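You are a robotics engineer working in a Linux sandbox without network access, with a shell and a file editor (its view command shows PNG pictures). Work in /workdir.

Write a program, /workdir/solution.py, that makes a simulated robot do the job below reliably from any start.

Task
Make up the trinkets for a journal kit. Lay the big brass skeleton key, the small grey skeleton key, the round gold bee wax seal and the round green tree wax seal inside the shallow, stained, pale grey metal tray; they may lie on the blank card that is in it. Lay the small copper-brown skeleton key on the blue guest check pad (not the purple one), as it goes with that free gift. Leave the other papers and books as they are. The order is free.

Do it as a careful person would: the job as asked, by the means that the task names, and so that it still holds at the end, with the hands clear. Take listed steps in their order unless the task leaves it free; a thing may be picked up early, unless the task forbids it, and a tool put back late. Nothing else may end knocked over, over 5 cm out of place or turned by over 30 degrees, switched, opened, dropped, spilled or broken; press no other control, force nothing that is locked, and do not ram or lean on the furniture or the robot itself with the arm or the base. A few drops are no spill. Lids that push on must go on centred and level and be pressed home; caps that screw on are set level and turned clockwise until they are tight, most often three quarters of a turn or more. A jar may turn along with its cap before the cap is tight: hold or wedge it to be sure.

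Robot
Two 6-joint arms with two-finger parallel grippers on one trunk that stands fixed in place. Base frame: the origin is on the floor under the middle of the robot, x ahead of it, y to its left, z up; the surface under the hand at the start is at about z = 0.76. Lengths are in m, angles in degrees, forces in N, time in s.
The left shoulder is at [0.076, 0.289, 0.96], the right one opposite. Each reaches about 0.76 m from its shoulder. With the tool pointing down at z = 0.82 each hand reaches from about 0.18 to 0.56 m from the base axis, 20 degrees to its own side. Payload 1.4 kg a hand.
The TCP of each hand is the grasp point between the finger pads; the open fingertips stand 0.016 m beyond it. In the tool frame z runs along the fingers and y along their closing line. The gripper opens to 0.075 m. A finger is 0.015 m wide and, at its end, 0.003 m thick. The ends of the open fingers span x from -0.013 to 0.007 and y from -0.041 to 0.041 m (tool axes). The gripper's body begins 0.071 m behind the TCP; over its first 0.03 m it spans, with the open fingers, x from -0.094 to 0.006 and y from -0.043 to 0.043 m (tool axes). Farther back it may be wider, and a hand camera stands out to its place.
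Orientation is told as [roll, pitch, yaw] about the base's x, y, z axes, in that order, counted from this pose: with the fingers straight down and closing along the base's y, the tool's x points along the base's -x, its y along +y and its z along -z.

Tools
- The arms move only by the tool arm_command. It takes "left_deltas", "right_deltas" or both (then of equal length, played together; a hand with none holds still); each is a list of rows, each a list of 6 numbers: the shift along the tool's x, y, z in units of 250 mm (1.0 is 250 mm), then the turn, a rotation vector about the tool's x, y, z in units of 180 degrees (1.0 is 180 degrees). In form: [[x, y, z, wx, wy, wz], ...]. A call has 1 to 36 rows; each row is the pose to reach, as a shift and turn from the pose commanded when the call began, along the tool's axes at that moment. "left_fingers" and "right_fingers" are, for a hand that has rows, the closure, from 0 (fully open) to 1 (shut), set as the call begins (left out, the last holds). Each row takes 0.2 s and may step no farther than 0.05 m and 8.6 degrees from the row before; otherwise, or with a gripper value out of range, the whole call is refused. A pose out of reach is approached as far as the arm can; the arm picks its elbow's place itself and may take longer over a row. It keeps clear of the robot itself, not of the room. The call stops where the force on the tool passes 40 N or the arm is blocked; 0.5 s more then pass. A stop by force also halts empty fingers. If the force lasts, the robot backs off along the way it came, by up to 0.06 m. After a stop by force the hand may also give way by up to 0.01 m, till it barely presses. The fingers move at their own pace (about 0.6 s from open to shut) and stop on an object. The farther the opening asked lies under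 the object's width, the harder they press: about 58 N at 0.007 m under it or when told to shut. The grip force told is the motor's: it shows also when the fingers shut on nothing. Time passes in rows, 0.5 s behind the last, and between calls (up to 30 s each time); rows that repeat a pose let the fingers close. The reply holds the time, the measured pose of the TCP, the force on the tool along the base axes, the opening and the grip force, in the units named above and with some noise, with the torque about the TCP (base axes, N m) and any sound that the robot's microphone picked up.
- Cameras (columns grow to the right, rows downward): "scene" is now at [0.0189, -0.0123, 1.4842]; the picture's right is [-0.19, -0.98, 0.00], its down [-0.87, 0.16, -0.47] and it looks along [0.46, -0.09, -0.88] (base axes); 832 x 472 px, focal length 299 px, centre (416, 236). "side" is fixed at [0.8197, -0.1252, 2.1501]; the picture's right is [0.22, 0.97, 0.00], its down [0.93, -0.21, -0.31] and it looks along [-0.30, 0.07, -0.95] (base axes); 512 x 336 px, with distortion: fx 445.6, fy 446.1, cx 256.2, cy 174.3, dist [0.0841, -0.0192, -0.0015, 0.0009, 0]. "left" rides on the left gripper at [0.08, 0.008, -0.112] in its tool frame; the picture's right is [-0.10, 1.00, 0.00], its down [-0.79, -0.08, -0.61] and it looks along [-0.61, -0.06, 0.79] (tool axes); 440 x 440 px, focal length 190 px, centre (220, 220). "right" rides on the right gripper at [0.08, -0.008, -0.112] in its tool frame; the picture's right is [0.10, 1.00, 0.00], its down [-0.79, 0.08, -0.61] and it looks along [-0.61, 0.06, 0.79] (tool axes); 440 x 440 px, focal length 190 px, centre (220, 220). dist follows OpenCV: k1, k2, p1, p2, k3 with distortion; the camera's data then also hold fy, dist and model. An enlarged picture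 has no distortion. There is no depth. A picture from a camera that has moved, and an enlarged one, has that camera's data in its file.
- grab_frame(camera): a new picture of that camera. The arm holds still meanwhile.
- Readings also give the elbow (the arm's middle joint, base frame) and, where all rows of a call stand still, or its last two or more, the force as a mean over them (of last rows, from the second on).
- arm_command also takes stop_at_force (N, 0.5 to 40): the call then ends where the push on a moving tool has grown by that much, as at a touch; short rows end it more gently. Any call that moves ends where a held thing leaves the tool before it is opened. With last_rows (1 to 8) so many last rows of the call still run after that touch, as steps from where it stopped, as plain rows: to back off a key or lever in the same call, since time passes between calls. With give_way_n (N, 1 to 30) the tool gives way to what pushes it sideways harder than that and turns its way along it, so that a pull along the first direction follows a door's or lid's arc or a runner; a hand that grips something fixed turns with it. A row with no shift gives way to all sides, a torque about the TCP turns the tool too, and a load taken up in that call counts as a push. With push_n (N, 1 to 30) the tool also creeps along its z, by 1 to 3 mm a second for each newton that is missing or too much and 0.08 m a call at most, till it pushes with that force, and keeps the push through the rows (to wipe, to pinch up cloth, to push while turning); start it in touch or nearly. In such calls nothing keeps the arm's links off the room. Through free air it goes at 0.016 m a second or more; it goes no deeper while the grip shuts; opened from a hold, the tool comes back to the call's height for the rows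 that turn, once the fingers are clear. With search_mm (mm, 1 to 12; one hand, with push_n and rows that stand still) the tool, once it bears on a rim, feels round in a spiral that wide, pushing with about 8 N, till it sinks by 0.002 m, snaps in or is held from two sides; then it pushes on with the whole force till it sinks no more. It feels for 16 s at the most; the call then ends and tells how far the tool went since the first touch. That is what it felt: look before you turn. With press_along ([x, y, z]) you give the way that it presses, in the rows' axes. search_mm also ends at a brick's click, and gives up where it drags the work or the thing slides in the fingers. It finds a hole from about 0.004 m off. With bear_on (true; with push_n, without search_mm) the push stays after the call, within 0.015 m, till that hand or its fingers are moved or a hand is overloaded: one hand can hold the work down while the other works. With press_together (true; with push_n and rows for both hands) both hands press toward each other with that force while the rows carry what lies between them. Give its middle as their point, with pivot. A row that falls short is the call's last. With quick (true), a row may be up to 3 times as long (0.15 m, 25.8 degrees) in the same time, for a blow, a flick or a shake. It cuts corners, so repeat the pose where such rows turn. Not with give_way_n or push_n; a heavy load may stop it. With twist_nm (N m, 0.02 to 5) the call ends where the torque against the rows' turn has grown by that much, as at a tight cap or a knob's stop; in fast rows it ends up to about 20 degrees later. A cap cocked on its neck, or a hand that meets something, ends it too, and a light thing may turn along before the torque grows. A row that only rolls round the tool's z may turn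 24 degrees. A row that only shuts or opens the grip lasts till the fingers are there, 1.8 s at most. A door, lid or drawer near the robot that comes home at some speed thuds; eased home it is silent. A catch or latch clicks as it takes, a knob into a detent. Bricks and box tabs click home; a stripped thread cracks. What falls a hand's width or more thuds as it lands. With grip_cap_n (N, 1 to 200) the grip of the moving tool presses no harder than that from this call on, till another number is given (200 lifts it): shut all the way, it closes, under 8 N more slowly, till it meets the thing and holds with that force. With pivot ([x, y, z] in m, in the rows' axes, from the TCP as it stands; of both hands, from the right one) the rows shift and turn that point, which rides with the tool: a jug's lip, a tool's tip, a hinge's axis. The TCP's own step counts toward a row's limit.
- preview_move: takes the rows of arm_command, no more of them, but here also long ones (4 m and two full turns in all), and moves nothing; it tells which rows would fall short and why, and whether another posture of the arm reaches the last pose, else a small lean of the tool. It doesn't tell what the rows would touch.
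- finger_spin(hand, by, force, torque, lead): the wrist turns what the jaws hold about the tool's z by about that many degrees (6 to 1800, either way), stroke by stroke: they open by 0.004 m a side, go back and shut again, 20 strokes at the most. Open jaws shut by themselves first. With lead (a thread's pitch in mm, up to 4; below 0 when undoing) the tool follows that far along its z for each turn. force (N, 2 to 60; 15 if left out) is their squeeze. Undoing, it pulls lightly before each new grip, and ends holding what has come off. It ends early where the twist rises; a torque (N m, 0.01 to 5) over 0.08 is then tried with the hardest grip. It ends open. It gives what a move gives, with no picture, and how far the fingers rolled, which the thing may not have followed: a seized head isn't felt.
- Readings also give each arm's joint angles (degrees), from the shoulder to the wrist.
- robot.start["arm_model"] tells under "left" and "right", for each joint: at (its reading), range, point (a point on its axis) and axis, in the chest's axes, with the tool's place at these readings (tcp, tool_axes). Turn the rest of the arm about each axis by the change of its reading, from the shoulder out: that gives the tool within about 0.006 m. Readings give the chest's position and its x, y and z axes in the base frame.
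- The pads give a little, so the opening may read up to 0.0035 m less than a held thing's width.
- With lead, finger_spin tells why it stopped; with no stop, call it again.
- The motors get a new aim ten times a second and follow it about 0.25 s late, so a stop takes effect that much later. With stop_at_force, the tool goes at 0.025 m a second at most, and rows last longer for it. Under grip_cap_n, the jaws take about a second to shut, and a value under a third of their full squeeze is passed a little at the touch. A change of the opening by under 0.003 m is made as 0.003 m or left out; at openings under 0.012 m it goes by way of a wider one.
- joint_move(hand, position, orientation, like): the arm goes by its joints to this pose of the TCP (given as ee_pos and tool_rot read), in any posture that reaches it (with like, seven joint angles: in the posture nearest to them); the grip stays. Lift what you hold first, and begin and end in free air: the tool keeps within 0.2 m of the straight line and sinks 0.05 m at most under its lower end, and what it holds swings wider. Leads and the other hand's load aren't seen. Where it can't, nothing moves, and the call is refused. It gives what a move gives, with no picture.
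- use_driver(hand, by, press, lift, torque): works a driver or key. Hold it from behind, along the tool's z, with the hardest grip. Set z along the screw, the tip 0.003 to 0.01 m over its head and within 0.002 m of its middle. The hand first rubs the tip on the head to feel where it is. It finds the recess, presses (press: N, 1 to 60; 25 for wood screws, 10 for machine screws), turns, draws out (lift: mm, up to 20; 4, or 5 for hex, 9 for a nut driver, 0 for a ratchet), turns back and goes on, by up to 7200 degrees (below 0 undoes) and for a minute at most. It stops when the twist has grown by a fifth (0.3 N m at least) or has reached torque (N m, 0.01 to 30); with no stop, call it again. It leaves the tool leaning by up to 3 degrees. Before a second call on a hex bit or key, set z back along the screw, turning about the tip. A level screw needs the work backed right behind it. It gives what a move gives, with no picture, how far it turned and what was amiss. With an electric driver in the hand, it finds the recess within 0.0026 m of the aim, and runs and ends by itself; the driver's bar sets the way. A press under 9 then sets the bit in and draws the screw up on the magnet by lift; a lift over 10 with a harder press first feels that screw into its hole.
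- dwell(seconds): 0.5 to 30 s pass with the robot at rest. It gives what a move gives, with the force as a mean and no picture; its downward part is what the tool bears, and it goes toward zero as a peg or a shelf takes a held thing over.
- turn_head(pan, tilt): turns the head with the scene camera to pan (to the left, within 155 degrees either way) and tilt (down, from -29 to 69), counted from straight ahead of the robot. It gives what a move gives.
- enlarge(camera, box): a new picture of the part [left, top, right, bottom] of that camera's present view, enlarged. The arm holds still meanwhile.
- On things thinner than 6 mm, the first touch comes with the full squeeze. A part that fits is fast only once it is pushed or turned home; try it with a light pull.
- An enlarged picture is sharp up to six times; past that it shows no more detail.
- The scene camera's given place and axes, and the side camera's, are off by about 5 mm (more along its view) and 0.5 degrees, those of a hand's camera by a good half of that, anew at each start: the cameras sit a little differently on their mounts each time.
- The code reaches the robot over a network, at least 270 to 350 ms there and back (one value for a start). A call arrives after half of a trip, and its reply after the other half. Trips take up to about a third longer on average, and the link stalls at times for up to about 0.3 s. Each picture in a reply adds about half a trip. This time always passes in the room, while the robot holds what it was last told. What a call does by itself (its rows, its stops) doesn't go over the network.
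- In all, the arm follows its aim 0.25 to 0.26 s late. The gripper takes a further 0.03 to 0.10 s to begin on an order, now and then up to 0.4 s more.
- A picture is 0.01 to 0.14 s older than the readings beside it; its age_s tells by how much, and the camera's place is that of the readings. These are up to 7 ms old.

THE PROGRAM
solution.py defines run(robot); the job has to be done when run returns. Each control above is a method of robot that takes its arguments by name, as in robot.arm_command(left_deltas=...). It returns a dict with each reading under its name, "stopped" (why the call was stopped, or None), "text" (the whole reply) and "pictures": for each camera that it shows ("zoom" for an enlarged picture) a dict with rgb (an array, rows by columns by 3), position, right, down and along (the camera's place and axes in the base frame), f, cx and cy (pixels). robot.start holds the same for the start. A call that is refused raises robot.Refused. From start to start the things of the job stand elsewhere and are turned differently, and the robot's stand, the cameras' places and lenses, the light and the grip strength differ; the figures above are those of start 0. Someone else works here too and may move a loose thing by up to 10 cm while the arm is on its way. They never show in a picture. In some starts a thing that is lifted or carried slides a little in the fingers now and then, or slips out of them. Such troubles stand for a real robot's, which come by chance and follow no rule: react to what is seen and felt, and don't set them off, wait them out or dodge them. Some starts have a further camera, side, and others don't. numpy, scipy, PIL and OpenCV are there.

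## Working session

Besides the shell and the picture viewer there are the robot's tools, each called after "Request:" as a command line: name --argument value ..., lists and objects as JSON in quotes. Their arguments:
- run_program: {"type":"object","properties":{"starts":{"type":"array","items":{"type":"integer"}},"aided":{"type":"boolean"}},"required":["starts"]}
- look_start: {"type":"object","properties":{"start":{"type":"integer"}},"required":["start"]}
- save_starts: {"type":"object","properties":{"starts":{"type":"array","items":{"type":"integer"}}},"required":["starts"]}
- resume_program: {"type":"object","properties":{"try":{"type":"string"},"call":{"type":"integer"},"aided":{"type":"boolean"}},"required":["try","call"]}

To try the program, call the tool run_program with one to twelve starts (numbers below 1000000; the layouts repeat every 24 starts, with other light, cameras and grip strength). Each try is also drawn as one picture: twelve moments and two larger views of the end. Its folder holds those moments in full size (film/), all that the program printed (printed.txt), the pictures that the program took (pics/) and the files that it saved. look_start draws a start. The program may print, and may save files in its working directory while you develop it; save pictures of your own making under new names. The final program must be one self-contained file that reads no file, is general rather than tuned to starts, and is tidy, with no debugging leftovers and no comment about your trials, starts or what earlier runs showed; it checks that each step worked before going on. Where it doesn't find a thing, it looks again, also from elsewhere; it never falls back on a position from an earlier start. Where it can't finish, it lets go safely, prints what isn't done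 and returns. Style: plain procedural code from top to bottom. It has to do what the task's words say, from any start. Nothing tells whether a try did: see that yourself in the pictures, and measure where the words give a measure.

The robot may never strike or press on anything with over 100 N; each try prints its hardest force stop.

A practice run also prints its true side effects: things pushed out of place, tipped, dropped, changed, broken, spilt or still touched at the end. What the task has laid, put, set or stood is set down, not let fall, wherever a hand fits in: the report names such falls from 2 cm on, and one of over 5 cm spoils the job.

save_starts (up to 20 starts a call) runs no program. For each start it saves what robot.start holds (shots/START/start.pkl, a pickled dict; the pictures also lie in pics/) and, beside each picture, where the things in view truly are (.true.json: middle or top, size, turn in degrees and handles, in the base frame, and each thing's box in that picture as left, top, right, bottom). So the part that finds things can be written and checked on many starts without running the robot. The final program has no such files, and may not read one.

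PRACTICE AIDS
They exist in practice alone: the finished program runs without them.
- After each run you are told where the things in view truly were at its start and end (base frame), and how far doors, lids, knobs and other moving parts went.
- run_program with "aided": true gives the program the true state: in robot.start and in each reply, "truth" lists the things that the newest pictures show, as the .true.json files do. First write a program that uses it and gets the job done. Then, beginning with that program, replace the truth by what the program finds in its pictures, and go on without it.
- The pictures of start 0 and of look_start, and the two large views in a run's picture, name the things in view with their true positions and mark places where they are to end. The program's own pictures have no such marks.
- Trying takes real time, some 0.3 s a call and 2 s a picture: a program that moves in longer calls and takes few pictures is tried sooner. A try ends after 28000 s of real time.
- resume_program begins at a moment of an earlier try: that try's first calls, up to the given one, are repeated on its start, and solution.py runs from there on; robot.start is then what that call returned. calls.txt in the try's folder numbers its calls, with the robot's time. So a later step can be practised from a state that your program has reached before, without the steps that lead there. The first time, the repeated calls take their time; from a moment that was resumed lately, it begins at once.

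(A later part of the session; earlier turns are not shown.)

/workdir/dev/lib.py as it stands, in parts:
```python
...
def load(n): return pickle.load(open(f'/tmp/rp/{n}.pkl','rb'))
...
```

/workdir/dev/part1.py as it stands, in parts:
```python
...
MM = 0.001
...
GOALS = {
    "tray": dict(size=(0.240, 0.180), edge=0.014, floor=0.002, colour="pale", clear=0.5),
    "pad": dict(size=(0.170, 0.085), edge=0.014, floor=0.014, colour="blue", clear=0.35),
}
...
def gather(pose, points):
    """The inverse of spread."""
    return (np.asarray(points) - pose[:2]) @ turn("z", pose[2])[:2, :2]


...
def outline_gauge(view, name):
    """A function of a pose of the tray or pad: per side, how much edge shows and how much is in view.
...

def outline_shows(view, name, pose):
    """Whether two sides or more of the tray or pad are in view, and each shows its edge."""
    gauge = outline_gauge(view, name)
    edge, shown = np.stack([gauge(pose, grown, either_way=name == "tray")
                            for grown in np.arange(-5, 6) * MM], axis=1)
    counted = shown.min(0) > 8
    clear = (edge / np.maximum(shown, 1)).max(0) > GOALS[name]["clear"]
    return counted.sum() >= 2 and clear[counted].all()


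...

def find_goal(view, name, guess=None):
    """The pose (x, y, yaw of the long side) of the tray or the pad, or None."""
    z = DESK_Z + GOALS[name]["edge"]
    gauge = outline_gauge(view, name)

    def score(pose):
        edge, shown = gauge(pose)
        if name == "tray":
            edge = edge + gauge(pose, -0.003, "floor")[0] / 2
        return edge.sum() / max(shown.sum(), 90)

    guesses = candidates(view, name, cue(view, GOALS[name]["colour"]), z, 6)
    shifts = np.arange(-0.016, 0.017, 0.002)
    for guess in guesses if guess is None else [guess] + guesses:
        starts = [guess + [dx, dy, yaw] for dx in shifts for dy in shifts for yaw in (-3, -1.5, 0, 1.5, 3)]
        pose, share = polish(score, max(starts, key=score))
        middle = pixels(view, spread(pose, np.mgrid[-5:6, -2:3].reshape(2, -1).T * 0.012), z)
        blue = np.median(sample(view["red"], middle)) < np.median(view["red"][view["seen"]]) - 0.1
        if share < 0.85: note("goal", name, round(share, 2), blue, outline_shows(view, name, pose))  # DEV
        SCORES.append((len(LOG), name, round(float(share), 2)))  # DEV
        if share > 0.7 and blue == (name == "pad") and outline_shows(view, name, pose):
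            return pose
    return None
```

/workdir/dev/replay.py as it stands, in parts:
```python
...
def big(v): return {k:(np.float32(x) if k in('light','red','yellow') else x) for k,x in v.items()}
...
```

```bash
cd /workdir/dev; cat part3.py
```

```text
# ---------------------------------------------------------------- moving a hand

def tool_axes(yaw, pitch=0.0, roll=0.0):
    return turn("yxz", [pitch, roll, yaw]) @ TOOL_DOWN


def bearing(hand, points):
    offset = np.asarray(points)[..., :2] - hand["shoulder"][:2]
    return np.degrees(np.arctan2(offset[..., 1], offset[..., 0]))


def wrist_turn(hand, points, axes):
    """How far the tool is turned from the line that runs out to it from the shoulder."""
    return wrap(np.degrees(np.arctan2(-axes[0, 1], axes[1, 1])) - bearing(hand, points))


def in_reach(hand, tips, axes):
    """Whether the arm's lengths and the wrist's range allow these fingertip poses, with a margin."""
    wrist = tips + axes @ [-0.044, 0.0, -0.182]
    outward = np.radians(bearing(hand, wrist))
    lean = np.arctan2(axes[0, 2] * np.cos(outward) + axes[1, 2] * np.sin(outward), -axes[2, 2])
    x, y, z = np.moveaxis(wrist - hand["shoulder"], -1, 0)
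    span = np.hypot(np.hypot(x, y) - 0.02 - 0.071 * np.sin(lean), z + 0.071 * np.cos(lean))
    return (span < 0.497) & (np.abs(wrist_turn(hand, wrist, axes)) < 104)


def rows_to(hand, tips, axes, step=0.04):
    """Rows that take a hand straight to a pose on the map, and the tool's axes that they end on."""
    here, now = read_pose(hand)
    there = tips - tip_offset(axes) - hand["shift"]
    start = hand["aim"]
    end = start @ now.T @ hand["twist"].T @ axes
    swing = (bearing(hand, there) + wrist_turn(hand, there, end)
             - bearing(hand, here) - wrist_turn(hand, here, start))
    lean = Rotation.from_matrix(turn("z", -swing) @ end @ start.T)
    count = max(np.linalg.norm(there - here) / step, (abs(swing) + np.degrees(lean.magnitude())) / 8)
    rows = []
    for share in np.linspace(0, 1, min(int(count) + 2, 36))[1:]:
        change = turn("z", share * swing) @ (lean ** share).as_matrix()
        spin = Rotation.from_matrix(start.T @ change @ start).as_rotvec(degrees=True)
        rows.append(np.append(share * (there - here) @ start / 0.25, spin / 180).tolist())
    return rows, end


def command(robot, hand, rows, opening=None, **options):
    """Play rows on one hand; whether they ran to their end."""
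    side = hand["side"]
    if opening is not None:
        options[side + "_fingers"] = float(np.clip(1 - opening / FULL_OPENING, 0, 1))
    hand["reply"] = robot.arm_command(**{side + "_deltas": rows}, **options)
    if angle_of(hand["aim"] @ read_pose(hand)[1].T) > 4:
        note("  aim reset", angle_of(hand["aim"] @ read_pose(hand)[1].T))  # DEV
        hand["aim"] = read_pose(hand)[1]
    if hand["reply"]["stopped"]: note("  STOPPED", hand["reply"]["stopped"])  # DEV
    return not hand["reply"]["stopped"]


def set_fingers(robot, hand, opening):
    return command(robot, hand, [[0.0] * 6], opening)


def move(robot, hand, tips, axes, step=0.04, **options):
    rows, hand["aim"] = rows_to(hand, np.asarray(tips), axes, step)
    return command(robot, hand, rows + rows[-1:], **options)


def can_move(robot, hand, tips, axes):
    """Ask the robot whether a straight move would get there."""
    rows, _ = rows_to(hand, tips, axes)
    text = robot.preview_move(**{hand["side"] + "_deltas": rows})["text"]
    if "every row is in reach" not in text: note("  preview", tips * 1000, text[:150])  # DEV
    return "every row is in reach" in text


def rise(robot, hand, z):
    """Take the fingertips straight up to a height; the arm trails, so it may take a second go."""
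    place, axes = true_pose(hand)
    for _ in range(3):
        if true_pose(hand)[0][2] > z - 0.004:
            break
        if not move(robot, hand, [*place[:2], z + 0.003], axes, step=0.015):
            return False
    return True


def touch_down(robot, hand, place, floor):
    """Lower the fingertips at a place until they bear lightly on something.

    They do once they stop following: at the floor, or for several steps above it.
    """
    tips, axes = true_pose(hand)
    move(robot, hand, [*place, floor - 0.003], axes, step=0.005, stop_at_force=10)
    lost = true_pose(hand)[0][2] - floor + 0.003
    pressed = 0.0
    for _ in range(10):
        tips, axes = true_pose(hand)
        note("  down lost", round(lost * 1000, 1), "at", (tips - [*place, floor]) * 1000, "F", np.array(hand["reply"][hand["side"] + "_force"]))  # DEV
        if lost > 0.002 and tips[2] < floor + 0.002 or pressed > (0.002 if tips[2] < floor + 0.005 else 0.007):
            return
        move(robot, hand, tips - [0, 0, 0.004], axes, step=0.005)
        lost = true_pose(hand)[0][2] - tips[2] + 0.004
        pressed = pressed + lost if lost > 0.002 else 0.0


def ease_off(robot, hand):
    """Lift the fingertips just clear of what they bear on, so that they don't scrape as they open."""
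    touch, axes = true_pose(hand)
    clear = touch[2] + 0.0012 + 0.007 * abs(axes[2, 1])
    for step in [0.007] + [0.004] * 7:
        height = true_pose(hand)[0][2]
        if height > clear:
            break
        move(robot, hand, [*touch[:2], height + step], axes)
    note("  ease", round((true_pose(hand)[0][2] - clear) * 1000, 1), (true_pose(hand)[0] - touch) * 1000)  # DEV


def stand_by(robot, hand, **options):
    """Hold a hand over the middle of its half of the desk."""
    return move(robot, hand, [0.32, 0.3 * SIDES[hand["side"]], DESK_Z + 0.15], tool_axes(0), **options)


def park(robot, hand):
    """Take an empty hand out of the head camera's view."""
    way = SIDES[hand["side"]]
    rise(robot, hand, DESK_Z + HOVER)
    stand_by(robot, hand, opening=FULL_OPENING)
    if "mount" not in hand:
        calibrate(robot, hand)
    move(robot, hand, [0.14, 0.55 * way, DESK_Z + 0.22], tool_axes(60 * way))


# ---------------------------------------------------------------- surveying the desk

def map_points():
    return MAP_CORNER - np.moveaxis(np.indices(MAP_SHAPE), 0, -1) * MM


def inside(desk, goal, points, margin=0.0):
    """Which points lie within the outline of the tray or the pad, by that margin."""
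    if goal not in desk["poses"]:
        return np.zeros(np.shape(points)[:-1], bool)
    return (np.abs(gather(desk["poses"][goal], points)) < np.array(GOALS[goal]["size"]) / 2 - margin).all(-1)


def footprint(name, step=0.003):
    """Points that cover a thing, along and across it."""
    cover, _, grid = stencil(name, step)
    return grid[cover > 0.2]


def floor_under(desk, pose):
    return DESK_Z + max(GOALS[goal]["floor"] * inside(desk, goal, pose[:2]) for goal in GOALS)


def underside(desk, name, pose):
    """How high a thing's middle rests: on the floor there, or propped up by a rim or an edge."""
    for goal in GOALS:
        within = inside(desk, goal, spread(pose, footprint(name)))
        if within.any() and not within.all():
            return DESK_Z + GOALS[goal]["edge"] / 2
    return floor_under(desk, pose)


def is_done(desk, name):
    if name not in desk["poses"]:
        return False
    return inside(desk, THINGS[name]["goal"], spread(desk["poses"][name], footprint(name)), 0.003).all()


def head_shots(robot, pan, tilt, rows, columns):
    """Enlarged pictures of the desk, tile by tile."""
    robot.turn_head(pan=pan, tilt=tilt)
    whole = robot.grab_frame(camera="scene")["pictures"]["scene"]
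    height, width = whole["rgb"].shape[:2]
    xs, ys = np.linspace(0.22, 0.70, rows + 1), np.linspace(-0.57, 0.57, columns + 1)
    shots = []
    for near, far in zip(xs - 0.05, xs[1:] + 0.05):
        for right, left in zip(ys - 0.05, ys[1:] + 0.05):
            ends = project(camera_of(whole), [[x, y, DESK_Z] for x in (near, far) for y in (right, left)])
            box = np.clip([ends.min(0), ends.max(0)], 0, [width, height]).astype(int).ravel().tolist()
            shots.append(head_shot(robot.enlarge(camera="scene", box=box)["pictures"]["zoom"]))
    return shots


def identify(desk, view):
    """Add to the known poses whatever is still missing and shows in a view."""
    poses = desk["poses"]
    for name in [*GOALS, *THINGS]:
        if name in poses:
            continue
        pose = (find_goal if name in GOALS else find_thing)(view, name, guess=desk["last"].get(name))
        if pose is not None and name in THINGS:
            pose[:2] = at_height(view, pose[:2], DESK_Z, underside(desk, name, pose))
        if pose is not None:
            poses[name] = pose
    return len(poses) == len(GOALS) + len(THINGS)


def survey(robot, hands, desk):
    """Map the desk and find everything on it afresh; the hands have to be parked."""
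    desk["last"].update(desk["poses"])
    desk["poses"] = {}
    for head in ((0, 60, 1, 2), (12, 52, 2, 3)):
        view = flatten(head_shots(robot, *head), DESK_Z)
        complete = identify(desk, view)
        covered = np.any([inside(desk, goal, map_points()) for goal in GOALS], axis=0)
        desk["grain"], desk["bare"] = grain(view, covered)
        desk["clutter"] = not_desk(view)
        note("survey", "missing", [n for n in [*GOALS, *THINGS] if n not in desk["poses"]], "done", [n[:4] for n in THINGS if is_done(desk, n)])  # DEV
        if complete:
            return
    for hand in hands.values():
        stand_by(robot, hand)
        for x, y in ((0.30, 0.40), (0.45, 0.36), (0.45, 0.14), (0.30, 0.08)):
            tips = np.array([x, y * SIDES[hand["side"]], DESK_Z + HIGH])
            if not complete and move(robot, hand, tips, tool_axes(bearing(hand, tips))):
                complete = identify(desk, look(robot, hand, desk, DESK_Z))
        park(robot, hand)
        if complete:
            return


# ---------------------------------------------------------------- planning

def distances(points):
    """For each point of the map, its distance from the nearest of these points."""
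    free = np.ones(MAP_SHAPE, np.uint8)
    free[tuple(np.int32(np.clip((MAP_CORNER - points) / MM + 0.5, 0, np.array(MAP_SHAPE) - 1)).T)] = 0
    return cv2.distanceTransform(free, cv2.DIST_L2, 5) * MM


def clearance_map(desk, moved):
    """For each point of the map, its distance from the edges of all but the thing to be moved."""
    shapes = {}
    for name, pose in desk["poses"].items():
        ends = corners({**THINGS, **GOALS}[name]["size"])
        outline = np.linspace(ends, np.roll(ends, 1, axis=0), 240).reshape(-1, 2)
        shapes[name] = spread(pose, outline if name in GOALS else footprint(name, 0.002))
    points = map_points()
    known = distances(np.vstack([shapes[name] for name in shapes if name in THINGS])) < 0.007
    beside = distance_transform_edt(known, return_distances=False, return_indices=True)
    clutter = np.uint8(desk["clutter"] & ~inside(desk, "tray", points, -0.012) | inside(desk, "pad", points))
    clutter = cv2.morphologyEx(clutter[tuple(beside)], cv2.MORPH_OPEN, np.ones((9, 9), np.uint8))
    edges = points[clutter > cv2.erode(clutter, None)]
    return distances(np.vstack([edges] + [shapes[name] for name in shapes if name != moved]))


def room_for(clearance, points):
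    """The least clearance among some points."""
    return sample(clearance, (MAP_CORNER - points) / MM).min(-1)


def card_cost(desk, points):
    """Grows as some points come near the edge of the card, which a fingertip would catch on."""
    if "tray" not in desk["poses"]:
        return 0.0
    beyond = np.abs(gather(desk["poses"]["tray"], points)) - np.array(CARD_SIZE) / 2
    return 2 * np.maximum(0.009 - np.abs(beyond.max(-1)).min(-1), 0) / MM


def finger_sweep(grasp, narrow, wide):
    """Points that the fingers pass over between two openings, along and across the thing."""
    ys = np.arange(wide / 2 + 0.005, narrow / 2 - MM, -0.0025)
    points = [[x, way * y] for x in (-0.006, 0.0, 0.006, 0.011, 0.016) for y in ys for way in (1, -1)]
    return spread(np.array([grasp["along"], 0.0, grasp["yaw"]]), points)


def hand_pose(pose, grasp, z, roll=0.0):
    """The fingertips and the tool's axes for a grasp on a thing at a pose."""
    place = spread(pose, [grasp["along"], 0.0])
    return np.append(place, z), tool_axes(pose[2] + grasp["yaw"], grasp["pitch"], roll)


def release_opening(name):
    return THINGS[name]["neck"] + 0.013


def spots(hand, desk, name, grasp, clearance):
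    """Where a hand can lay a thing that it holds so: (pose, roll), the roomiest first."""
    goal = THINGS[name]["goal"]
    half = np.array(GOALS[goal]["size"]) / 2
    middles = spread(desk["poses"][goal], np.mgrid[-half[0]:half[0]:0.006, -half[1]:half[1]:0.006].reshape(2, -1).T)
    body = footprint(name, THINGS[name]["size"][0] / 20)
    sweep = finger_sweep(grasp, THINGS[name]["neck"], release_opening(name))
    source = desk["poses"][name]
    found = []
    for swing in range(-180, 180, 10):
        origin = np.array([0.0, 0.0, source[2] + swing])
        covered, swept = (middles[:, None] + spread(origin, points) for points in (body, sweep))
        room = np.minimum(room_for(clearance, covered), room_for(clearance, swept))
        fits = (room > 0.006) & inside(desk, goal, covered).all(1) & (covered[..., 0].min(1) > NEAR_X + 0.02)
        askew = abs(wrap(origin[2] - desk["poses"][goal][2], 180)) * ("key" in name)
        cost = 20 * np.linalg.norm(middles - source[:2], axis=1) - np.minimum(room, 0.025) / MM
        cost += 0.02 * abs(swing) + 0.1 * askew + card_cost(desk, swept)
        for roll in (0, 8, -8, 16, -16, 24, -24):
            tips, axes = hand_pose(origin, grasp, DESK_Z + HOVER, roll)
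            good = fits & in_reach(hand, tips + np.insert(middles, 2, 0.0, axis=1), axes)
            if good.any():
                best = np.where(good, cost, np.inf).argmin()
                found.append((cost[best] + 0.5 * abs(roll), np.append(middles[best], origin[2]), roll))
    return [spot[1:] for spot in sorted(found, key=lambda spot: spot[0])]


def grasps(hand, desk, name, clearance, failures):
    """The ways in which a hand can pinch a thing, the safest first; failures shuffle them."""
    pose, thing = desk["poses"][name], THINGS[name]
    alongs = [0.0] if "seal" in name else np.array([-0.02, -0.12, 0.08, -0.22, 0.18]) * thing["size"][0]
    chance = np.random.default_rng(failures)
    found = []
    for yaw, along, pitch, slack in product(range(0, 360, 15 if "seal" in name else 180), alongs,
                                            (0, 8, -8, 16, -16, 24, -24), (0.022, 0.013)):
        grasp = dict(yaw=yaw, along=along, pitch=pitch, opening=thing["neck"] + slack)
        tips, axes = hand_pose(pose, grasp, DESK_Z + HOVER)
        if in_reach(hand, tips, axes):
            swept = spread(pose, finger_sweep(grasp, 0.0, grasp["opening"]))
            grasp["room"] = room_for(clearance, swept)
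            cost = (3 * max(0.012 - grasp["room"], 0) + 0.6 * abs(along - alongs[0]) - slack) / MM
            cost += 0.6 * abs(pitch) + 0.03 * abs(wrist_turn(hand, tips, axes)) + card_cost(desk, swept)
            cost += 30 * (grasp["room"] < FINGER_ROOM) + chance.uniform(0, 4 * failures)
            found.append((cost, grasp))
    return [grasp for _, grasp in sorted(found, key=lambda entry: entry[0])]


def choose_grasp(robot, hand, desk, name, failures):
    """The safest grasp that the arm can get to and can then lay the thing down from, or None."""
    pose, clearance = desk["poses"][name], clearance_map(desk, name)
    tried = set()
    for grasp in grasps(hand, desk, name, clearance, failures):
        if (grasp["yaw"], grasp["pitch"]) in tried or len(tried) > 30:
            continue
        tried.add((grasp["yaw"], grasp["pitch"]))
        if can_move(robot, hand, *hand_pose(pose, grasp, DESK_Z)) and spots(hand, desk, name, grasp, clearance):
            note(" grasp", {k: round(float(v), 3) for k, v in grasp.items()})  # DEV
            return grasp
    return None


# ---------------------------------------------------------------- picking up and laying down

def holds(hand):
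    """Whether the fingers stand as far apart as the thing that they were shut on is wide."""
    neck = THINGS[hand["load"]]["neck"]
    return max(neck - 0.006, 0.0005) < gap(hand) < neck + 0.005


def misalignment(hand, tips, axes):
    """How far a hand is from a pose: sideways, and in its turn."""
    now_tips, now_axes = true_pose(hand)
    return np.linalg.norm((now_tips - tips)[:2]), angle_of(now_axes @ axes.T)


def line_up(robot, hand, desk, name, grasp):
    """Bring the open fingers right over a thing by sight; False if it isn't about where it was.

    If the hand's camera misses a thing that the head has since found again, the map has to do.
    """
    pose = desk["poses"][name]
    floor, level = floor_under(desk, pose), underside(desk, name, pose)
    if not move(robot, hand, *hand_pose(pose, grasp, DESK_Z + HOVER + 0.025)):
        return False
    heights = [HOVER] + [AIM] * 5
    for count, height in enumerate(heights, 1):
        if not move(robot, hand, *hand_pose(pose, grasp, level + height), opening=grasp["opening"]):
            return False
        found = find_thing(look(robot, hand, desk, level + THINGS[name]["thick"] / 2), name, level, pose)
        if found is None and desk["missed"] != name:
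            note("  not seen")  # DEV
            desk["missed"] = name
            return False
        if found is None: note("  not seen, blind")  # DEV
        found = desk["poses"][name] = pose if found is None else found
        if np.linalg.norm((found - pose)[:2]) > 0.02 or abs(wrap(found[2] - pose[2])) > 10:
            note("  moved", (found - pose) * [1000, 1000, 1])  # DEV
            return False
        pose = found
        shift, angle = misalignment(hand, *hand_pose(pose, grasp, level))
        note("  off", round(shift * 1000, 1), round(angle, 1), "h", round((true_pose(hand)[0][2] - floor) * 1000, 1))  # DEV
        if height == AIM and (shift < 0.003 and angle < 1.5 or count == len(heights) and shift < 0.006):
            return True
    return False


def draw_clear(robot, hand, desk, name, grasp):
    """Draw a hemmed-in thing into the open with the shut fingertips: a key by its bow."""
    grasp = dict(grasp, along=BOW * THINGS[name]["size"][0] * ("key" in name), pitch=0)
    clearance = np.minimum(clearance_map(desk, name), 0.02)
    if not line_up(robot, hand, desk, name, grasp):
        return
    pose = desk["poses"][name]
    body = footprint(name)
    front = spread(pose, body[body[:, 0] >= 0] if "key" in name else body)
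    ways = [turn("z", angle)[:2, 0] for angle in range(0, 360, 15)]
    way = max(ways, key=lambda way: sum(room_for(clearance, front + way * far) for far in np.arange(1, 7) * 0.005))
    floor = floor_under(desk, pose)
    set_fingers(robot, hand, 0.0)
    touch_down(robot, hand, hand_pose(pose, grasp, floor)[0][:2] + 0.006 * way * ("seal" in name), floor)
    tips, axes = true_pose(hand)
    note("  DRAW", way, "h", round((tips[2] - floor) * 1000, 1))  # DEV
    if tips[2] < floor + 0.011:
        move(robot, hand, tips + [*0.04 * way, 0.007], axes, step=0.005)  # The rise lightens the push.
        note("  drawn", (true_pose(hand)[0] - tips) * 1000)  # DEV


def pick_up(robot, hand, desk, name, grasp):
    """Pinch a thing off what it lies on and lift it; whether the hand then holds it."""
    if not line_up(robot, hand, desk, name, grasp):
        return False
    pose = desk["poses"][name]
    floor = floor_under(desk, pose)
    touch_down(robot, hand, hand_pose(pose, grasp, floor)[0][:2], floor)
    hand["load"] = name
    set_fingers(robot, hand, 0.0)
    note("  shut", gap(hand), hand["reply"][hand["side"] + "_finger_force"])  # DEV
    if holds(hand) and rise(robot, hand, max(floor + AIM, DESK_Z + CARRY)) and holds(hand):
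        note("  lifted", gap(hand), true_pose(hand)[0] * 1000)  # DEV
        return True
    let_go(robot, hand, floor)
    return False


def let_go(robot, hand, floor, place=None):
    """Set what a hand holds down, right below it unless a place is given, and open the fingers."""
    if holds(hand):
        touch_down(robot, hand, true_pose(hand)[0][:2] if place is None else place, floor)
        ease_off(robot, hand)
    set_fingers(robot, hand, max(release_opening(hand["load"]), gap(hand) + 0.013))
    hand["load"] = None


def lay_down(robot, hand, desk, name, grasp):
    """Carry a held thing to its goal and lay it there; if that fails, lay it back where it was."""
    goal, source = THINGS[name]["goal"], desk["poses"][name]
    floor = DESK_Z + GOALS[goal]["floor"]
    height = true_pose(hand)[0][2]
    for pose, roll in spots(hand, desk, name, grasp, clearance_map(desk, name))[:20]:
        tips, axes = hand_pose(pose, grasp, height, roll)
        if not can_move(robot, hand, tips, axes):
            continue
        note(" spot", gather(desk["poses"][goal], pose[:2]) * 1000, round(wrap(pose[2] - desk["poses"][goal][2])), "roll", roll, "swing", round(pose[2] - source[2]))  # DEV
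        if not move(robot, hand, tips, axes, step=0.025):
            break
        shift = goal_shift(look(robot, hand, desk, DESK_Z + GOALS[goal]["edge"]), goal, desk["poses"][goal])
        if shift is None:
            note("  goal not there")  # DEV
            break
        if shift.any(): note("  GOAL SHIFT", shift * 1000)  # DEV
        tips = tips + shift
        note("  off", (true_pose(hand)[0] - tips) * 1000, round(misalignment(hand, tips, axes)[1], 1), gap(hand))  # DEV
        if not move(robot, hand, [*tips[:2], max(floor + 0.015, DESK_Z + AIM)], axes, step=0.01):
            break
        let_go(robot, hand, floor, tips[:2])
        desk["poses"][name] = pose
        return
    if holds(hand) and rise(robot, hand, height):
        move(robot, hand, *hand_pose(source, grasp, height), step=0.025)
    if not holds(hand):
        desk["poses"][name] = np.append(true_pose(hand)[0][:2], source[2])
    let_go(robot, hand, floor_under(desk, true_pose(hand)[0]))


def transfer(robot, hands, desk, name, failures):
    """One attempt to take a thing to its goal, with the nearer hand that can do it."""
    for hand in sorted(hands.values(), key=lambda hand: -SIDES[hand["side"]] * desk["poses"][name][1]):
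        grasp = stand_by(robot, hand) and choose_grasp(robot, hand, desk, name, failures)
        if grasp and grasp["room"] < FINGER_ROOM:
            draw_clear(robot, hand, desk, name, grasp)
        elif grasp and pick_up(robot, hand, desk, name, grasp):
            lay_down(robot, hand, desk, name, grasp)
        park(robot, hand)
        if grasp:
            return


def work(robot, hands, desk):
    """Survey and transfer in turn until all is done; a thing that keeps failing waits for the others."""
    attempts = dict.fromkeys(THINGS, 0)
    for hand in hands.values():
        park(robot, hand)
    while True:
        survey(robot, hands, desk)
        undone = [name for name in THINGS if not is_done(desk, name)]
        name = min(undone, key=lambda name: attempts[name] // (ATTEMPTS // 2), default=None)
        if name is None or attempts[name] >= ATTEMPTS:
            return
        note("==", name, attempts[name], desk["poses"].get(name, np.zeros(3)) * [1000, 1000, 1])  # DEV
        if name in desk["poses"] and THINGS[name]["goal"] in desk["poses"]:
            transfer(robot, hands, desk, name, attempts[name])
            attempts[name] += 1
        else:
            attempts[name] += ATTEMPTS // 2


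def run(robot):
    hands, desk = {}, dict(poses={}, last={}, missed=None)
    for side in SIDES:
        first_joint = robot.start["arm_model"][side]["point"][0]
        hands[side] = dict(side=side, reply=robot.start, twist=np.eye(3), shift=np.zeros(3), load=None,
                           shoulder=np.add(robot.start["chest position"], [*first_joint[:2], 0]))
        hands[side]["aim"] = read_pose(hands[side])[1]
    try:
        work(robot, hands, desk)
    except robot.Refused as refusal:
        print(f"The robot refused a call: {refusal}")
        for hand in hands.values():
            if hand["load"]:
                let_go(robot, hand, floor_under(desk, true_pose(hand)[0]))
            rise(robot, hand, DESK_Z + HIGH)
    undone = [name for name in THINGS if not is_done(desk, name)]
    for name in undone:
        print(f"Not done: the {name} was not seen lying within the {THINGS[name]['goal']}.")
    if not undone:
        print("Done: both seals and two keys lie in the tray, and the copper key lies on the blue pad.")
```

```bash
cd /workdir/dev; cat lib.py; echo -----; cat t16.py; echo -----; cat t21.py; echo ----; cat replay.py; ls /tmp/rp /tmp/rp2 | head -60; ls ../runs
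```

```text
import sys,pickle,time,glob
exec(open('/workdir/dev/part1.py').read()+open('/workdir/dev/part2.py').read()+open('/workdir/dev/part3.py').read())
from replay import big
np.set_printoptions(precision=2,suppress=True,linewidth=250)
note=lambda *a:None
SCORES=[];LOG=[]
def load(n): return pickle.load(open(f'/tmp/rp/{n}.pkl','rb'))
def rgb_of(v):
    l,r,y=(np.float32(v[k]) for k in('light','red','yellow'))
    b=l-2*y/3; g=l+y/3-r/2; rr=l+y/3+r/2
    return np.uint8(np.clip(np.exp(np.dstack([b,g,rr]))-10,0,255))*v['seen'][...,None]
def crop(v,im,xy,z,h):
    p=pixels(v,xy,z); return cv2.getRectSubPix(im,(2*h,2*h),(float(p[1]),float(p[0])))
def box(v,im,pose,size,z,c=(0,0,255)):
    for q in pixels(v,spread(pose,corners(size)),z): cv2.circle(im,(int(q[1]+.5),int(q[0]+.5)),3,c,1)
def sheet(ims,n,f='/tmp/a.png'):
    ims=ims+[ims[0]*0]*(-len(ims)%n); cv2.imwrite(f,np.vstack([np.hstack(ims[i:i+n]) for i in range(0,len(ims),n)]))
-----
# offline: find + plan on the awkward cases
from lib import *
def head(run,i):
    L=pickle.load(open(f'/workdir/runs/{run}/log.pkl','rb'))
    while L[i][0]!='enlarge': i-=1
    sh=[]
    while L[i][0]=='enlarge': sh.append(head_shot(L[i][2]['pictures']['zoom']));i-=1
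    return flatten(sh,DESK_Z),L[0][2]
ims=[]
def note(*a): print('   ',*a)
for run,i,name,c in [('009_start1',397,'copper key',(.456,-.3)),('009_start3',326,'copper key',(.456,-.204)),('009_start5',261,'copper key',(.538,-.247)),('009_start5',34,'brass key',(.43,.09)),('009_start5',154,'tree seal',(.394,.11)),
          ('009_start1',103,'bee seal',(.29,.075)),('009_start1',84,'bee seal',(.29,.075)),('009_start3',186,'tree seal',(.40,.19)),('009_start5',110,'bee seal',(.354,.06)),('009_start2',171,'tree seal',(.31,.07))]:
    v,st=head(run,i);t=time.time()
    desk=dict(poses={},last={name:np.array([c[0]+.03,c[1]+.02,40.])});identify(desk,v);desk['clutter']=not_desk(v)
    im=rgb_of(v).copy()
    if name in desk['poses']:
        p=desk['poses'][name];side='left' if p[1]>0 else 'right'
        hand=dict(side=side,shoulder=np.add(st["chest position"],[*st["arm_model"][side]["point"][0][:2],0]))
        cl=clearance_map(desk,name);g=grasps(hand,desk,name,cl,1)[0];im[cl<0.0005]=(0,0,255)
        for q in (MAP_CORNER-spread(p,finger_sweep(g,0,g['opening'])))/MM: im[int(q[0]+.5),int(q[1]+.5)]=(0,255,255)
        print(run,name,p*[1000,1000,1],{k:round(float(x),4) for k,x in g.items()},len(spots(hand,desk,name,g,cl)),round(time.time()-t,1))
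    else: print(run,name,'missing')
    ims.append(cv2.resize(crop(v,im,np.array(c),DESK_Z,75),(300,300),interpolation=cv2.INTER_NEAREST))
sheet(ims,5)
-----
from lib import *
e=[e for e in pickle.load(open('/tmp/rp2/013_start8.pkl','rb')) if e['fn']=='goal_shift' and e['r'].any()][0]
v=big(e['view']);n,p=e['a'];G=outline_gauge(v,n)
for s in([0,0,0],e['r']):
    ed,sh=np.stack([G(p+s,g,either_way=True) for g in np.arange(-5,6)*MM],axis=1);print(p+s,sh.min(0));print((ed/np.maximum(sh,1)).T)
im=rgb_of(v).copy();cv2.polylines(im,[np.int32(pixels(v,spread(p,corners(GOALS[n]['size'])),.774)[:,::-1]+.5)],True,(0,0,255),1);cv2.imwrite('/tmp/a.png',cv2.resize(im,None,fx=1.4,fy=1.4))
----
"""Replay a run's log through its own solution.py and keep the inputs of the vision steps."""
import sys,pickle,os,numpy as np
def small(v): return {k:(np.float16(x) if k in('light','red','yellow') else x) for k,x in v.items()}
def big(v): return {k:(np.float32(x) if k in('light','red','yellow') else x) for k,x in v.items()}
def replay(run):
    L=pickle.load(open(f'{run}/log.pkl','rb')); G={}; exec(open(f'{run}/solution.py').read(),G); out=[]; ids={}
    class R:
        start=L[0][2]; Refused=RuntimeError; i=0
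        def __getattr__(s,n):
            def f(**k):
                R.i+=1; assert L[R.i][0]==n,(R.i,n,L[R.i][0]); return L[R.i][2]
            return f
    def hook(n):
        g=G[n]
        def f(view,*a,**k):
            import copy; aa=copy.deepcopy((a,k)); r=g(view,*a,**k)
            if ids.get('v') is not view: ids['v']=view; ids['s']=small(view)
            out.append(dict(fn=n,i=R.i+1,view=ids['s'],a=aa[0],k=aa[1],r=copy.deepcopy(r))); return r
        G[n]=f
    for n in('find_goal','find_thing','goal_shift'):
        if n in G: hook(n)
    try: G['_run'](G['Spy'](R()))
    except AssertionError as e: print('diverged',e)
    os.makedirs('/tmp/rp',exist_ok=True); pickle.dump(out,open(f'/tmp/rp/{os.path.basename(run)}.pkl','wb'))
if __name__=='__main__':
    for r in sys.argv[1:]: replay(r.rstrip('/'))
/tmp/rp:
007_start1.pkl
007_start2.pkl
007_start3.pkl
007_start4.pkl
007_start5.pkl
007_start6.pkl
008_start10.pkl
008_start11.pkl
008_start28.pkl
008_start7.pkl
008_start8.pkl
008_start9.pkl

/tmp/rp2:
011_start1.pkl
011_start2.pkl
011_start3.pkl
011_start5.pkl
013_start10.pkl
013_start2.pkl
013_start8.pkl
013_start9.pkl
002_start0
003_start0
003_start1
003_start4
003_start8
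004_start4
005_start10
005_start11
005_start2
005_start3
005_start5
005_start6
005_start7
005_start9
006_start0
007_start1
007_start2
007_start3
007_start4
007_start5
007_start6
008_start10
008_start11
008_start28
008_start7
008_start8
008_start9
009_start1
009_start2
009_start3
009_start5
010_start1
011_start1
011_start2
011_start3
011_start5
012_start5
013_start10
013_start2
013_start6
013_start7
013_start8
013_start9
```

```bash
cd /workdir/dev; cat > t22.py <<'EOF'
from lib import *
import itertools
E=[]
for f in sorted(glob.glob('/tmp/rp/*.pkl')+glob.glob('/tmp/rp2/*.pkl')):
    for e in pickle.load(open(f,'rb')):
        if e['fn']=='goal_shift': E.append((f.split('/')[-1][:-4],e['i'],e['view'],e['a'],e['r']))
print(len(E))
if not E: sys.exit()
pickle.dump(E,open('/tmp/gs.pkl','wb'))
for run,i,v,(n,p),r in E:
    v=big(v); out=[]
    for ratio in (9,1.3,1.1):
        pts=v['corner']-np.moveaxis(np.indices(v['seen'].shape),0,-1)*MM
        w=dict(v,seen=v['seen']&(np.linalg.norm(pts-v['eye'][:2],axis=-1)<ratio*(v['eye'][2]-v['z'])))
        G=outline_gauge(w,n)
        ed,sh=np.stack([G(p,g,either_way=n=='tray') for g in np.arange(-5,6)*MM],axis=1)
        c=sh.min(0)>8; s=(ed/np.maximum(sh,1)).max(0)
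        out.append(' '.join(f'{x:.2f}' if k else ' -- ' for x,k in zip(s,c)))
    print(run,i,n,round(v['eye'][2]-v['z'],3),r if r is None or r.any() else '',' | '.join(out))
EOF
python t22.py
```

```text
100
007_start1 25 tray 0.155  0.92 0.99  --  0.88 | 0.92 0.99  --  0.88 | 0.92 0.99  --  0.88
007_start1 50 tray 0.149  1.00 0.95  --  1.00 | 1.00  --   --  1.00 |  --   --   --  1.00
007_start1 75 tray 0.149  0.89 0.99  --  0.99 | 0.89 0.99  --  0.99 | 0.89 0.99  --  0.99
007_start1 100 tray 0.144 [-0.01  0.    0.  ]  --  1.00  --  1.00 |  --  1.00  --   --  |  --  1.00  --   -- 
007_start1 125 pad 0.154  0.98 0.72 0.94 0.99 | 0.98 0.72 0.94 0.99 | 0.98 0.72 0.94 0.99
007_start2 40 tray 0.153  1.00 1.00  --  0.99 | 1.00 1.00  --  0.99 | 1.00 1.00  --  0.99
007_start2 67 tray 0.148  1.00 0.98 0.98 1.00 | 1.00  --  0.98 1.00 |  --   --  0.98 1.00
007_start2 92 tray 0.147   --  0.98 0.99 0.98 |  --  0.98 0.99 0.98 |  --   --  0.99 0.98
007_start2 121 tray 0.15  1.00 1.00  --  1.00 | 1.00 1.00  --  1.00 | 1.00 1.00  --   -- 
007_start2 145 pad 0.155  0.98 0.65 0.98 1.00 | 0.98 0.65 0.98 1.00 | 0.98 0.65 0.98 1.00
007_start3 25 tray 0.153  1.00 1.00  --  0.99 | 1.00 1.00  --  0.99 | 1.00 1.00  --  0.99
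007_start3 50 tray 0.149   --  1.00 0.98 0.96 |  --  1.00 0.98 0.96 |  --   --  0.98 0.96
007_start3 74 tray 0.158  0.99 1.00  --  1.00 | 0.99 1.00  --  1.00 | 0.98 1.00  --  1.00
007_start3 99 tray 0.156 [0.01 0.   0.  ]  --  0.97  --  1.00 |  --  0.97  --  1.00 |  --  0.97  --   -- 
007_start3 131 pad 0.145  1.00 0.52 0.64 1.00 | 1.00 0.52 0.64 1.00 | 1.00 0.52 0.64 1.00
007_start4 26 tray 0.153 [ 0.01 -0.01  0.  ]  --  0.89  --  0.98 |  --  0.89  --  0.99 |  --  0.89  --   -- 
007_start4 52 tray 0.148  1.00 1.00  --  0.92 | 1.00 1.00  --  0.92 | 1.00 1.00  --  0.93
007_start4 78 tray 0.147 None  --  0.99  --  0.94 |  --  0.99  --  0.94 |  --  0.99  --  0.95
007_start4 108 tray 0.148 None  --  0.99  --  0.96 |  --  0.99  --  0.96 |  --  0.99  --  0.97
007_start4 139 tray 0.15 [ 0.01 -0.01  0.  ]  --  0.96  --  0.96 |  --  0.96  --  0.96 |  --  0.96  --  0.97
007_start4 165 tray 0.15   --  1.00 0.99 1.00 |  --   --  0.99 1.00 |  --   --  0.99 1.00
007_start4 191 pad 0.148  1.00 0.74  --  1.00 | 1.00 0.74  --  1.00 | 1.00 0.78  --  1.00
007_start5 26 tray 0.149  0.93 0.98 0.97 1.00 | 0.93 0.98  --  1.00 | 0.93 0.98  --  1.00
007_start5 52 tray 0.144  1.00 1.00  --  0.93 | 1.00 1.00  --  0.97 | 1.00  --   --  0.99
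007_start5 80 tray 0.144  1.00 0.97 0.98  --  | 1.00 0.97 0.98  --  | 1.00 0.97 0.98  -- 
007_start5 108 tray 0.147  0.74 0.98 0.99  --  |  --  1.00 0.99  --  |  --   --  0.99  -- 
007_start5 133 pad 0.138  1.00 0.68  --  1.00 | 1.00 0.70  --  1.00 | 1.00 0.88  --  1.00
007_start6 25 tray 0.162 None  --  0.97  --  0.97 |  --  0.97  --  0.97 |  --  0.97  --  0.99
007_start6 57 tray 0.162 [ 0.01 -0.01  0.  ]  --  0.95  --  0.98 |  --  0.95  --  0.98 |  --  0.95  --  0.99
007_start6 85 tray 0.159  1.00 1.00  --  0.97 | 1.00 1.00  --  0.97 | 1.00 1.00  --  0.97
007_start6 121 tray 0.149   --  0.99 0.99 0.96 |  --  0.99 0.99 0.96 |  --  0.99 0.99 0.96
007_start6 147 tray 0.157  1.00 0.97  --  0.90 | 1.00  --   --  0.90 | 1.00  --   --  0.90
007_start6 172 pad 0.14  1.00 0.74  --  1.00 | 1.00 0.74  --  1.00 | 1.00 0.89  --  1.00
008_start10 26 tray 0.158  0.97 0.91  --  1.00 | 0.97 0.91  --  1.00 | 0.97 0.91  --  1.00
008_start10 53 tray 0.151  1.00  --  0.99 1.00 | 1.00  --   --  1.00 | 1.00  --   --  1.00
008_start10 80 tray 0.15  1.00  --  0.99 0.99 | 1.00  --  0.99 0.99 | 1.00  --   --  0.99
008_start10 105 tray 0.156   --  0.93 0.99 1.00 |  --  0.93  --  1.00 |  --  0.93  --  1.00
008_start10 130 pad 0.148  1.00 0.70  --  1.00 | 1.00 0.70  --  1.00 | 1.00 0.83  --  1.00
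008_start11 31 tray 0.152   --  0.97  --  0.98 |  --  0.97  --  0.99 |  --  0.97  --  0.99
008_start11 56 tray 0.151  0.99 1.00  --  0.96 | 0.99 1.00  --  0.96 | 0.99 0.99  --  0.96
008_start11 82 tray 0.159   --  0.99 1.00 1.00 |  --  0.99 1.00 1.00 |  --  1.00 1.00 1.00
008_start11 106 tray 0.143   --  1.00  --  0.99 |  --  1.00  --  0.99 |  --   --   --  0.99
008_start11 130 pad 0.133  1.00 0.77  --  1.00 | 1.00 0.77  --  1.00 | 1.00 0.93  --  1.00
008_start28 25 tray 0.156   --  1.00  --  0.99 |  --  1.00  --  0.99 |  --  1.00  --  0.99
008_start28 51 tray 0.154  1.00 1.00  --  0.90 | 1.00 1.00  --  0.90 | 1.00 1.00  --  0.90
008_start28 77 tray 0.154   --  1.00  --  0.94 |  --  1.00  --  0.94 |  --  1.00  --  0.94
008_start28 104 tray 0.152  1.00 1.00  --  1.00 | 1.00 1.00  --  1.00 | 1.00  --   --  1.00
008_start28 131 pad 0.15  1.00 0.73  --  1.00 | 1.00 0.73  --  1.00 | 1.00 0.73  --  1.00
008_start7 25 tray 0.154   --  0.99  --  0.97 |  --  0.99  --  0.97 |  --  0.99  --  0.97
008_start7 54 tray 0.151  1.00 0.95 0.99 0.97 | 1.00 0.95 0.99 0.97 | 1.00 0.94 0.99 0.97
008_start7 79 tray 0.154  1.00 0.99  --  0.99 | 1.00 0.99  --  0.99 | 1.00 0.99  --  0.99
008_start7 104 tray 0.156   --  1.00 1.00 1.00 |  --  1.00 1.00 1.00 |  --  1.00 1.00 1.00
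008_start7 129 pad 0.147  1.00 0.80  --  1.00 | 1.00 0.80  --  1.00 | 1.00 0.85  --  1.00
008_start8 25 tray 0.154  0.97 0.97  --  1.00 | 0.97 0.97  --  1.00 | 0.97 0.97  --  1.00
008_start8 64 tray 0.15  1.00 0.98  --  0.99 | 1.00 0.98  --  0.99 | 1.00  --   --  0.99
008_start8 89 tray 0.155  0.99  --  0.99 0.98 | 0.99  --  0.99 0.98 | 0.99  --   --  0.98
008_start8 114 tray 0.152   --  0.99  --  0.98 |  --  1.00  --  0.98 |  --   --   --  0.98
008_start8 138 pad 0.132  1.00 0.76  --  1.00 | 1.00 0.80  --  1.00 | 1.00 0.99  --  1.00
008_start9 26 tray 0.156  0.88 0.99  --  0.97 | 0.88 0.99  --  0.96 | 0.88 0.99  --  0.92
008_start9 57 tray 0.149  0.98  --   --  0.87 | 0.98  --   --  0.92 | 0.99  --   --  0.95
008_start9 84 tray 0.15  0.99 1.00 0.99 0.94 | 0.99 1.00  --  0.94 | 1.00  --   --  0.96
008_start9 111 tray 0.144   --  1.00 1.00 1.00 |  --  1.00 1.00 1.00 |  --   --  1.00 1.00
008_start9 137 pad 0.138  1.00 0.79  --  1.00 | 1.00 0.79  --  1.00 | 1.00 0.80  --  1.00
011_start1 68 tray 0.152  1.00 1.00  --  0.99 | 1.00 1.00  --  0.99 | 1.00 1.00  --  0.99
011_start1 158 tray 0.157  1.00 1.00  --  0.94 | 1.00 1.00  --  0.94 | 1.00 1.00  --  0.94
011_start1 230 tray 0.153  0.75  --   --  1.00 | 0.75  --   --  1.00 | 0.76  --   --  1.00
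011_start1 282 tray 0.147  1.00 1.00  --  1.00 | 1.00 1.00  --   --  |  --  1.00  --   -- 
011_start1 351 pad 0.145  1.00 0.82  --  0.98 | 1.00 0.82  --  0.98 | 1.00 0.82  --  0.98
011_start2 108 tray 0.149  1.00 0.97 0.98 0.88 | 1.00 0.97 0.98 0.88 | 1.00 0.97 0.98 0.88
011_start2 181 tray 0.151  0.97  --  0.99 0.99 |  --   --  0.99 0.99 |  --   --  0.99 0.99
011_start2 300 pad 0.162  0.98 0.60 0.96 1.00 | 0.98 0.60 0.96 1.00 | 0.98 0.60 0.96 1.00
011_start2 332 tray 0.151   --  0.95 1.00 0.99 |  --  0.95 1.00 0.99 |  --  0.95 1.00 0.99
011_start3 82 tray 0.168   --  0.99  --  1.00 |  --  0.99  --  1.00 |  --  0.99  --  1.00
011_start3 132 tray 0.152   --  0.99  --  1.00 |  --  0.99  --  1.00 |  --  0.99  --  1.00
011_start3 184 tray 0.153  1.00 1.00  --  1.00 | 1.00 1.00  --   --  | 1.00 1.00  --   -- 
011_start3 237 tray 0.153   --  1.00 0.97 1.00 |  --  1.00 0.97  --  |  --  1.00 0.97  -- 
011_start3 289 pad 0.142  1.00 0.81  --  1.00 | 1.00 0.81  --  1.00 | 1.00 0.87  --  1.00
011_start5 169 tray 0.148  1.00 1.00  --  1.00 | 1.00 1.00  --  1.00 | 1.00 1.00  --  1.00
011_start5 303 tray 0.149   --  1.00 0.99 0.94 |  --  1.00 0.99 0.94 |  --  1.00  --  0.94
011_start5 381 pad 0.146  1.00 0.66  --  0.99 | 1.00 0.68  --  0.99 | 1.00 0.80  --  0.99
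011_start5 433 tray 0.16  0.83  --   --  0.96 | 0.83  --   --  0.96 | 0.83  --   --  0.96
011_start5 479 tray 0.15  0.97 0.97 0.98  --  | 0.97 0.97 0.98  --  | 1.00 0.97 0.98  -- 
013_start10 48 tray 0.156  1.00 0.93  --  1.00 | 1.00 0.93  --  1.00 | 1.00 0.92  --  1.00
013_start10 117 tray 0.155  1.00 0.99  --  1.00 | 1.00 0.99  --  1.00 | 1.00 1.00  --  1.00
013_start10 188 tray 0.153   --  0.99  --  1.00 |  --  0.99  --  1.00 |  --  1.00  --  1.00
013_start10 295 pad 0.154  1.00 0.75  --  1.00 | 1.00 0.75  --  1.00 | 1.00 0.84  --  1.00
013_start2 50 tray 0.15   --  0.99  --  0.98 |  --  0.99  --  0.98 |  --  0.99  --  0.97
013_start2 102 tray 0.152  1.00 0.99  --  0.99 | 1.00 0.99  --  0.99 |  --  0.99  --  0.99
013_start2 173 tray 0.15   --  1.00 0.99 0.98 |  --  1.00 0.99 0.98 |  --  1.00 0.99 0.98
013_start2 343 pad 0.161  0.98 0.69 0.98 1.00 | 0.98 0.69 0.98 1.00 | 0.98 0.69 0.98 1.00
013_start8 73 tray 0.156   --  0.90  --  1.00 |  --  0.90  --  1.00 |  --  0.90  --  1.00
013_start8 161 tray 0.154  1.00 0.98  --  0.99 | 1.00 0.98  --  0.99 | 1.00 1.00  --  0.99
013_start8 210 tray 0.155   --  0.97 1.00 0.99 |  --  0.97  --  0.99 |  --  1.00  --  0.99
013_start8 261 tray 0.154 [ 0.01 -0.01  0.  ] 0.15  --  1.00 1.00 |  --   --  1.00 1.00 |  --   --  1.00 1.00
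013_start8 339 pad 0.142  1.00 0.76  --  1.00 | 1.00 0.76  --  1.00 | 1.00 0.87  --  1.00
013_start9 199 tray 0.16  0.97 0.92  --  1.00 | 0.97 0.93  --  1.00 | 0.97 0.95  --  1.00
013_start9 253 tray 0.148   --  1.00 1.00 0.97 |  --  1.00 1.00 0.97 |  --  1.00 1.00 0.97
013_start9 361 pad 0.147  1.00 0.83  --  0.99 | 1.00 0.83  --  0.99 | 1.00 0.86  --  0.99
013_start9 460 tray 0.157   --  0.96  --  0.99 |  --  0.98  --  0.99 |  --  1.00  --  0.99
013_start9 490 tray 0.144  1.00 0.67  --   --  | 1.00 0.68  --   --  | 1.00 0.64  --   -- 
```

```bash
cd /workdir/dev; python t21.py
```

```text
[  0.38  -0.01 106.38] [17.    0.   18.36 28.  ]
[[ 0.11  0.11  0.12  0.12  0.13  0.14  0.15  0.15  0.15  0.15  0.14]
 [ 0.    0.    0.    0.    0.    0.    0.    0.    0.    0.    0.  ]
 [-0.53 -0.74 -0.29  0.61  0.98  1.    1.    0.78 -0.43 -0.65 -0.64]
 [ 0.4   0.39  0.15  0.42  0.63  0.99  1.    0.99  0.2  -0.78 -0.92]]
[  0.38  -0.02 106.38] [17.    0.   22.   30.15]
[[0.51 0.47 0.35 0.11 0.04 0.07 0.12 0.17 0.17 0.16 0.15]
 [0.   0.   0.   0.   0.   0.   0.   0.   0.   0.   0.  ]
 [0.44 0.65 0.65 0.65 0.63 0.62 0.6  0.59 0.58 0.58 0.57]
 [0.35 0.38 0.4  0.39 0.16 0.4  0.61 0.96 0.98 0.97 0.15]]
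```

```bash
cd /workdir/dev; python - <<'EOF'
import re
s=open('part1.py').read()
old=s[s.index('def outline_shows('):s.index('def find_goal(')]
new='''def outline_shows(view, name, pose, by_corner=False):
    """Whether two sides or more of the tray or pad are in view, and each shows its edge.

    With by_corner, two very clear sides that meet will also do.
    """
    gauge = outline_gauge(view, name)
    edge, shown = np.stack([gauge(pose, grown, either_way=name == "tray")
                            for grown in np.arange(-5, 6) * MM], axis=1)
    counted = shown.min(0) > 8
    share = (edge / np.maximum(shown, 1)).max(0) * counted
    if by_corner and np.minimum(share, np.roll(share, 1)).max() > 0.9:
        return True
    return counted.sum() >= 2 and (share[counted] > GOALS[name]["clear"]).all()


def goal_shift(view, name, pose):
    """The least shift from a pose at which the tray or pad shows in a view; None if it isn't near."""
    shifts = sorted(np.mgrid[-2:3, -2:3, :1].reshape(3, -1).T * 0.005, key=np.linalg.norm)
    return next((shift for shift in shifts if outline_shows(view, name, pose + shift, by_corner=True)), None)


'''
open('part1.py','w').write(s.replace(old,new))
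EOF
cat > t23.py <<'EOF'
from lib import *
E=pickle.load(open('/tmp/gs.pkl','rb'));rng=np.random.default_rng(0);fa=0;n=0
for run,i,v,(nm,p),r in E[::2]+[e for e in E if e[0]=='013_start8']:
    v=big(v);s=goal_shift(v,nm,p)
    if s is None or s.any(): print(run,i,nm,s)
    a=rng.uniform(0,6.28);d=rng.uniform(.03,.1);q=p+[d*np.cos(a),d*np.sin(a),0]
    s=goal_shift(v,nm,q);n+=1
    if s is not None: fa+=1;print('false accept',run,i,nm,gather(p,(q+s)[:2])*1000)
print(fa,n)
EOF
time python t23.py
```

```text
false accept 007_start1 25 tray [-48.66 -10.98]
false accept 008_start10 53 tray [-3.16 51.62]
false accept 008_start10 105 tray [ 6.9  91.64]
false accept 008_start9 26 tray [33.19 -5.5 ]
false accept 011_start2 108 tray [-12.32  50.01]
false accept 013_start10 48 tray [-8.19 74.75]
false accept 013_start10 188 tray [59.16 74.57]
false accept 013_start8 210 tray [69.39 -2.89]
8 55
real	0m4.696s
user	0m4.174s
sys	0m0.693s
```

```bash
cd /workdir/dev; cat > t23.py <<'EOF'
from lib import *
E=pickle.load(open('/tmp/gs.pkl','rb'));rng=np.random.default_rng(0)
def shares(G,name,pose):
    edge, shown = np.stack([G(pose, grown, either_way=name == "tray") for grown in np.arange(-5, 6) * MM], axis=1)
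    c=shown.min(0)>8
    return np.where(c,(edge/np.maximum(shown,1)).max(0),np.nan)
shifts = sorted(np.mgrid[-2:3, -2:3, :1].reshape(3, -1).T * 0.005, key=np.linalg.norm)
T=[];F=[]
for run,i,v,(nm,p),r in E:
    v=big(v);G=outline_gauge(v,nm);T.append((nm,shares(G,nm,p)))
    for k in range(3):
        a=rng.uniform(0,6.28);d=rng.uniform(.03,.1);q=p+[d*np.cos(a),d*np.sin(a),0]
        F.append((nm,np.array([shares(G,nm,q+s) for s in shifts])))
pickle.dump((T,F),open('/tmp/tf.pkl','wb'))
EOF
time python t23.py; cat > t24.py <<'EOF'
import pickle,numpy as np,warnings;warnings.simplefilter('ignore')
T,F=pickle.load(open('/tmp/tf.pkl','rb'))
def old(n,s): c=~np.isnan(s); return c.sum()>=2 and (s[c]>(.5 if n=='tray' else .35)).all()
def corner(n,s,t=.9): z=np.nan_to_num(s); return np.minimum(z,np.roll(z,1)).max()>t
def mean(n,s,t): return old(n,s) and np.nanmean(s)>t
rules=dict(old=old,both=lambda n,s:old(n,s) or corner(n,s),c9=corner,c95=lambda n,s:corner(n,s,.95),m75=lambda n,s:mean(n,s,.75),m8=lambda n,s:mean(n,s,.8),
  m78c=lambda n,s:mean(n,s,.78) or corner(n,s,.95),top2=lambda n,s:np.sort(np.nan_to_num(s))[-2]>.65 and np.nanmean(s)>.7,top2b=lambda n,s:np.sort(np.nan_to_num(s))[-2:].mean()>.82 and np.nanmean(s)>.7)
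for k,f in rules.items(): print(k,'miss',sum(not f(*t) for t in T),'fa',sum(any(f(n,s) for s in S) for n,S in F),len(F))
EOF
python t24.py
```

```text
old miss 1 fa 28 300
both miss 0 fa 30 300
c9 miss 26 fa 2 300
c95 miss 27 fa 0 300
m75 miss 1 fa 19 300
m8 miss 2 fa 15 300
m78c miss 0 fa 17 300
top2 miss 0 fa 49 300
top2b miss 0 fa 45 300
real	0m18.627s
user	0m18.494s
sys	0m0.283s
```

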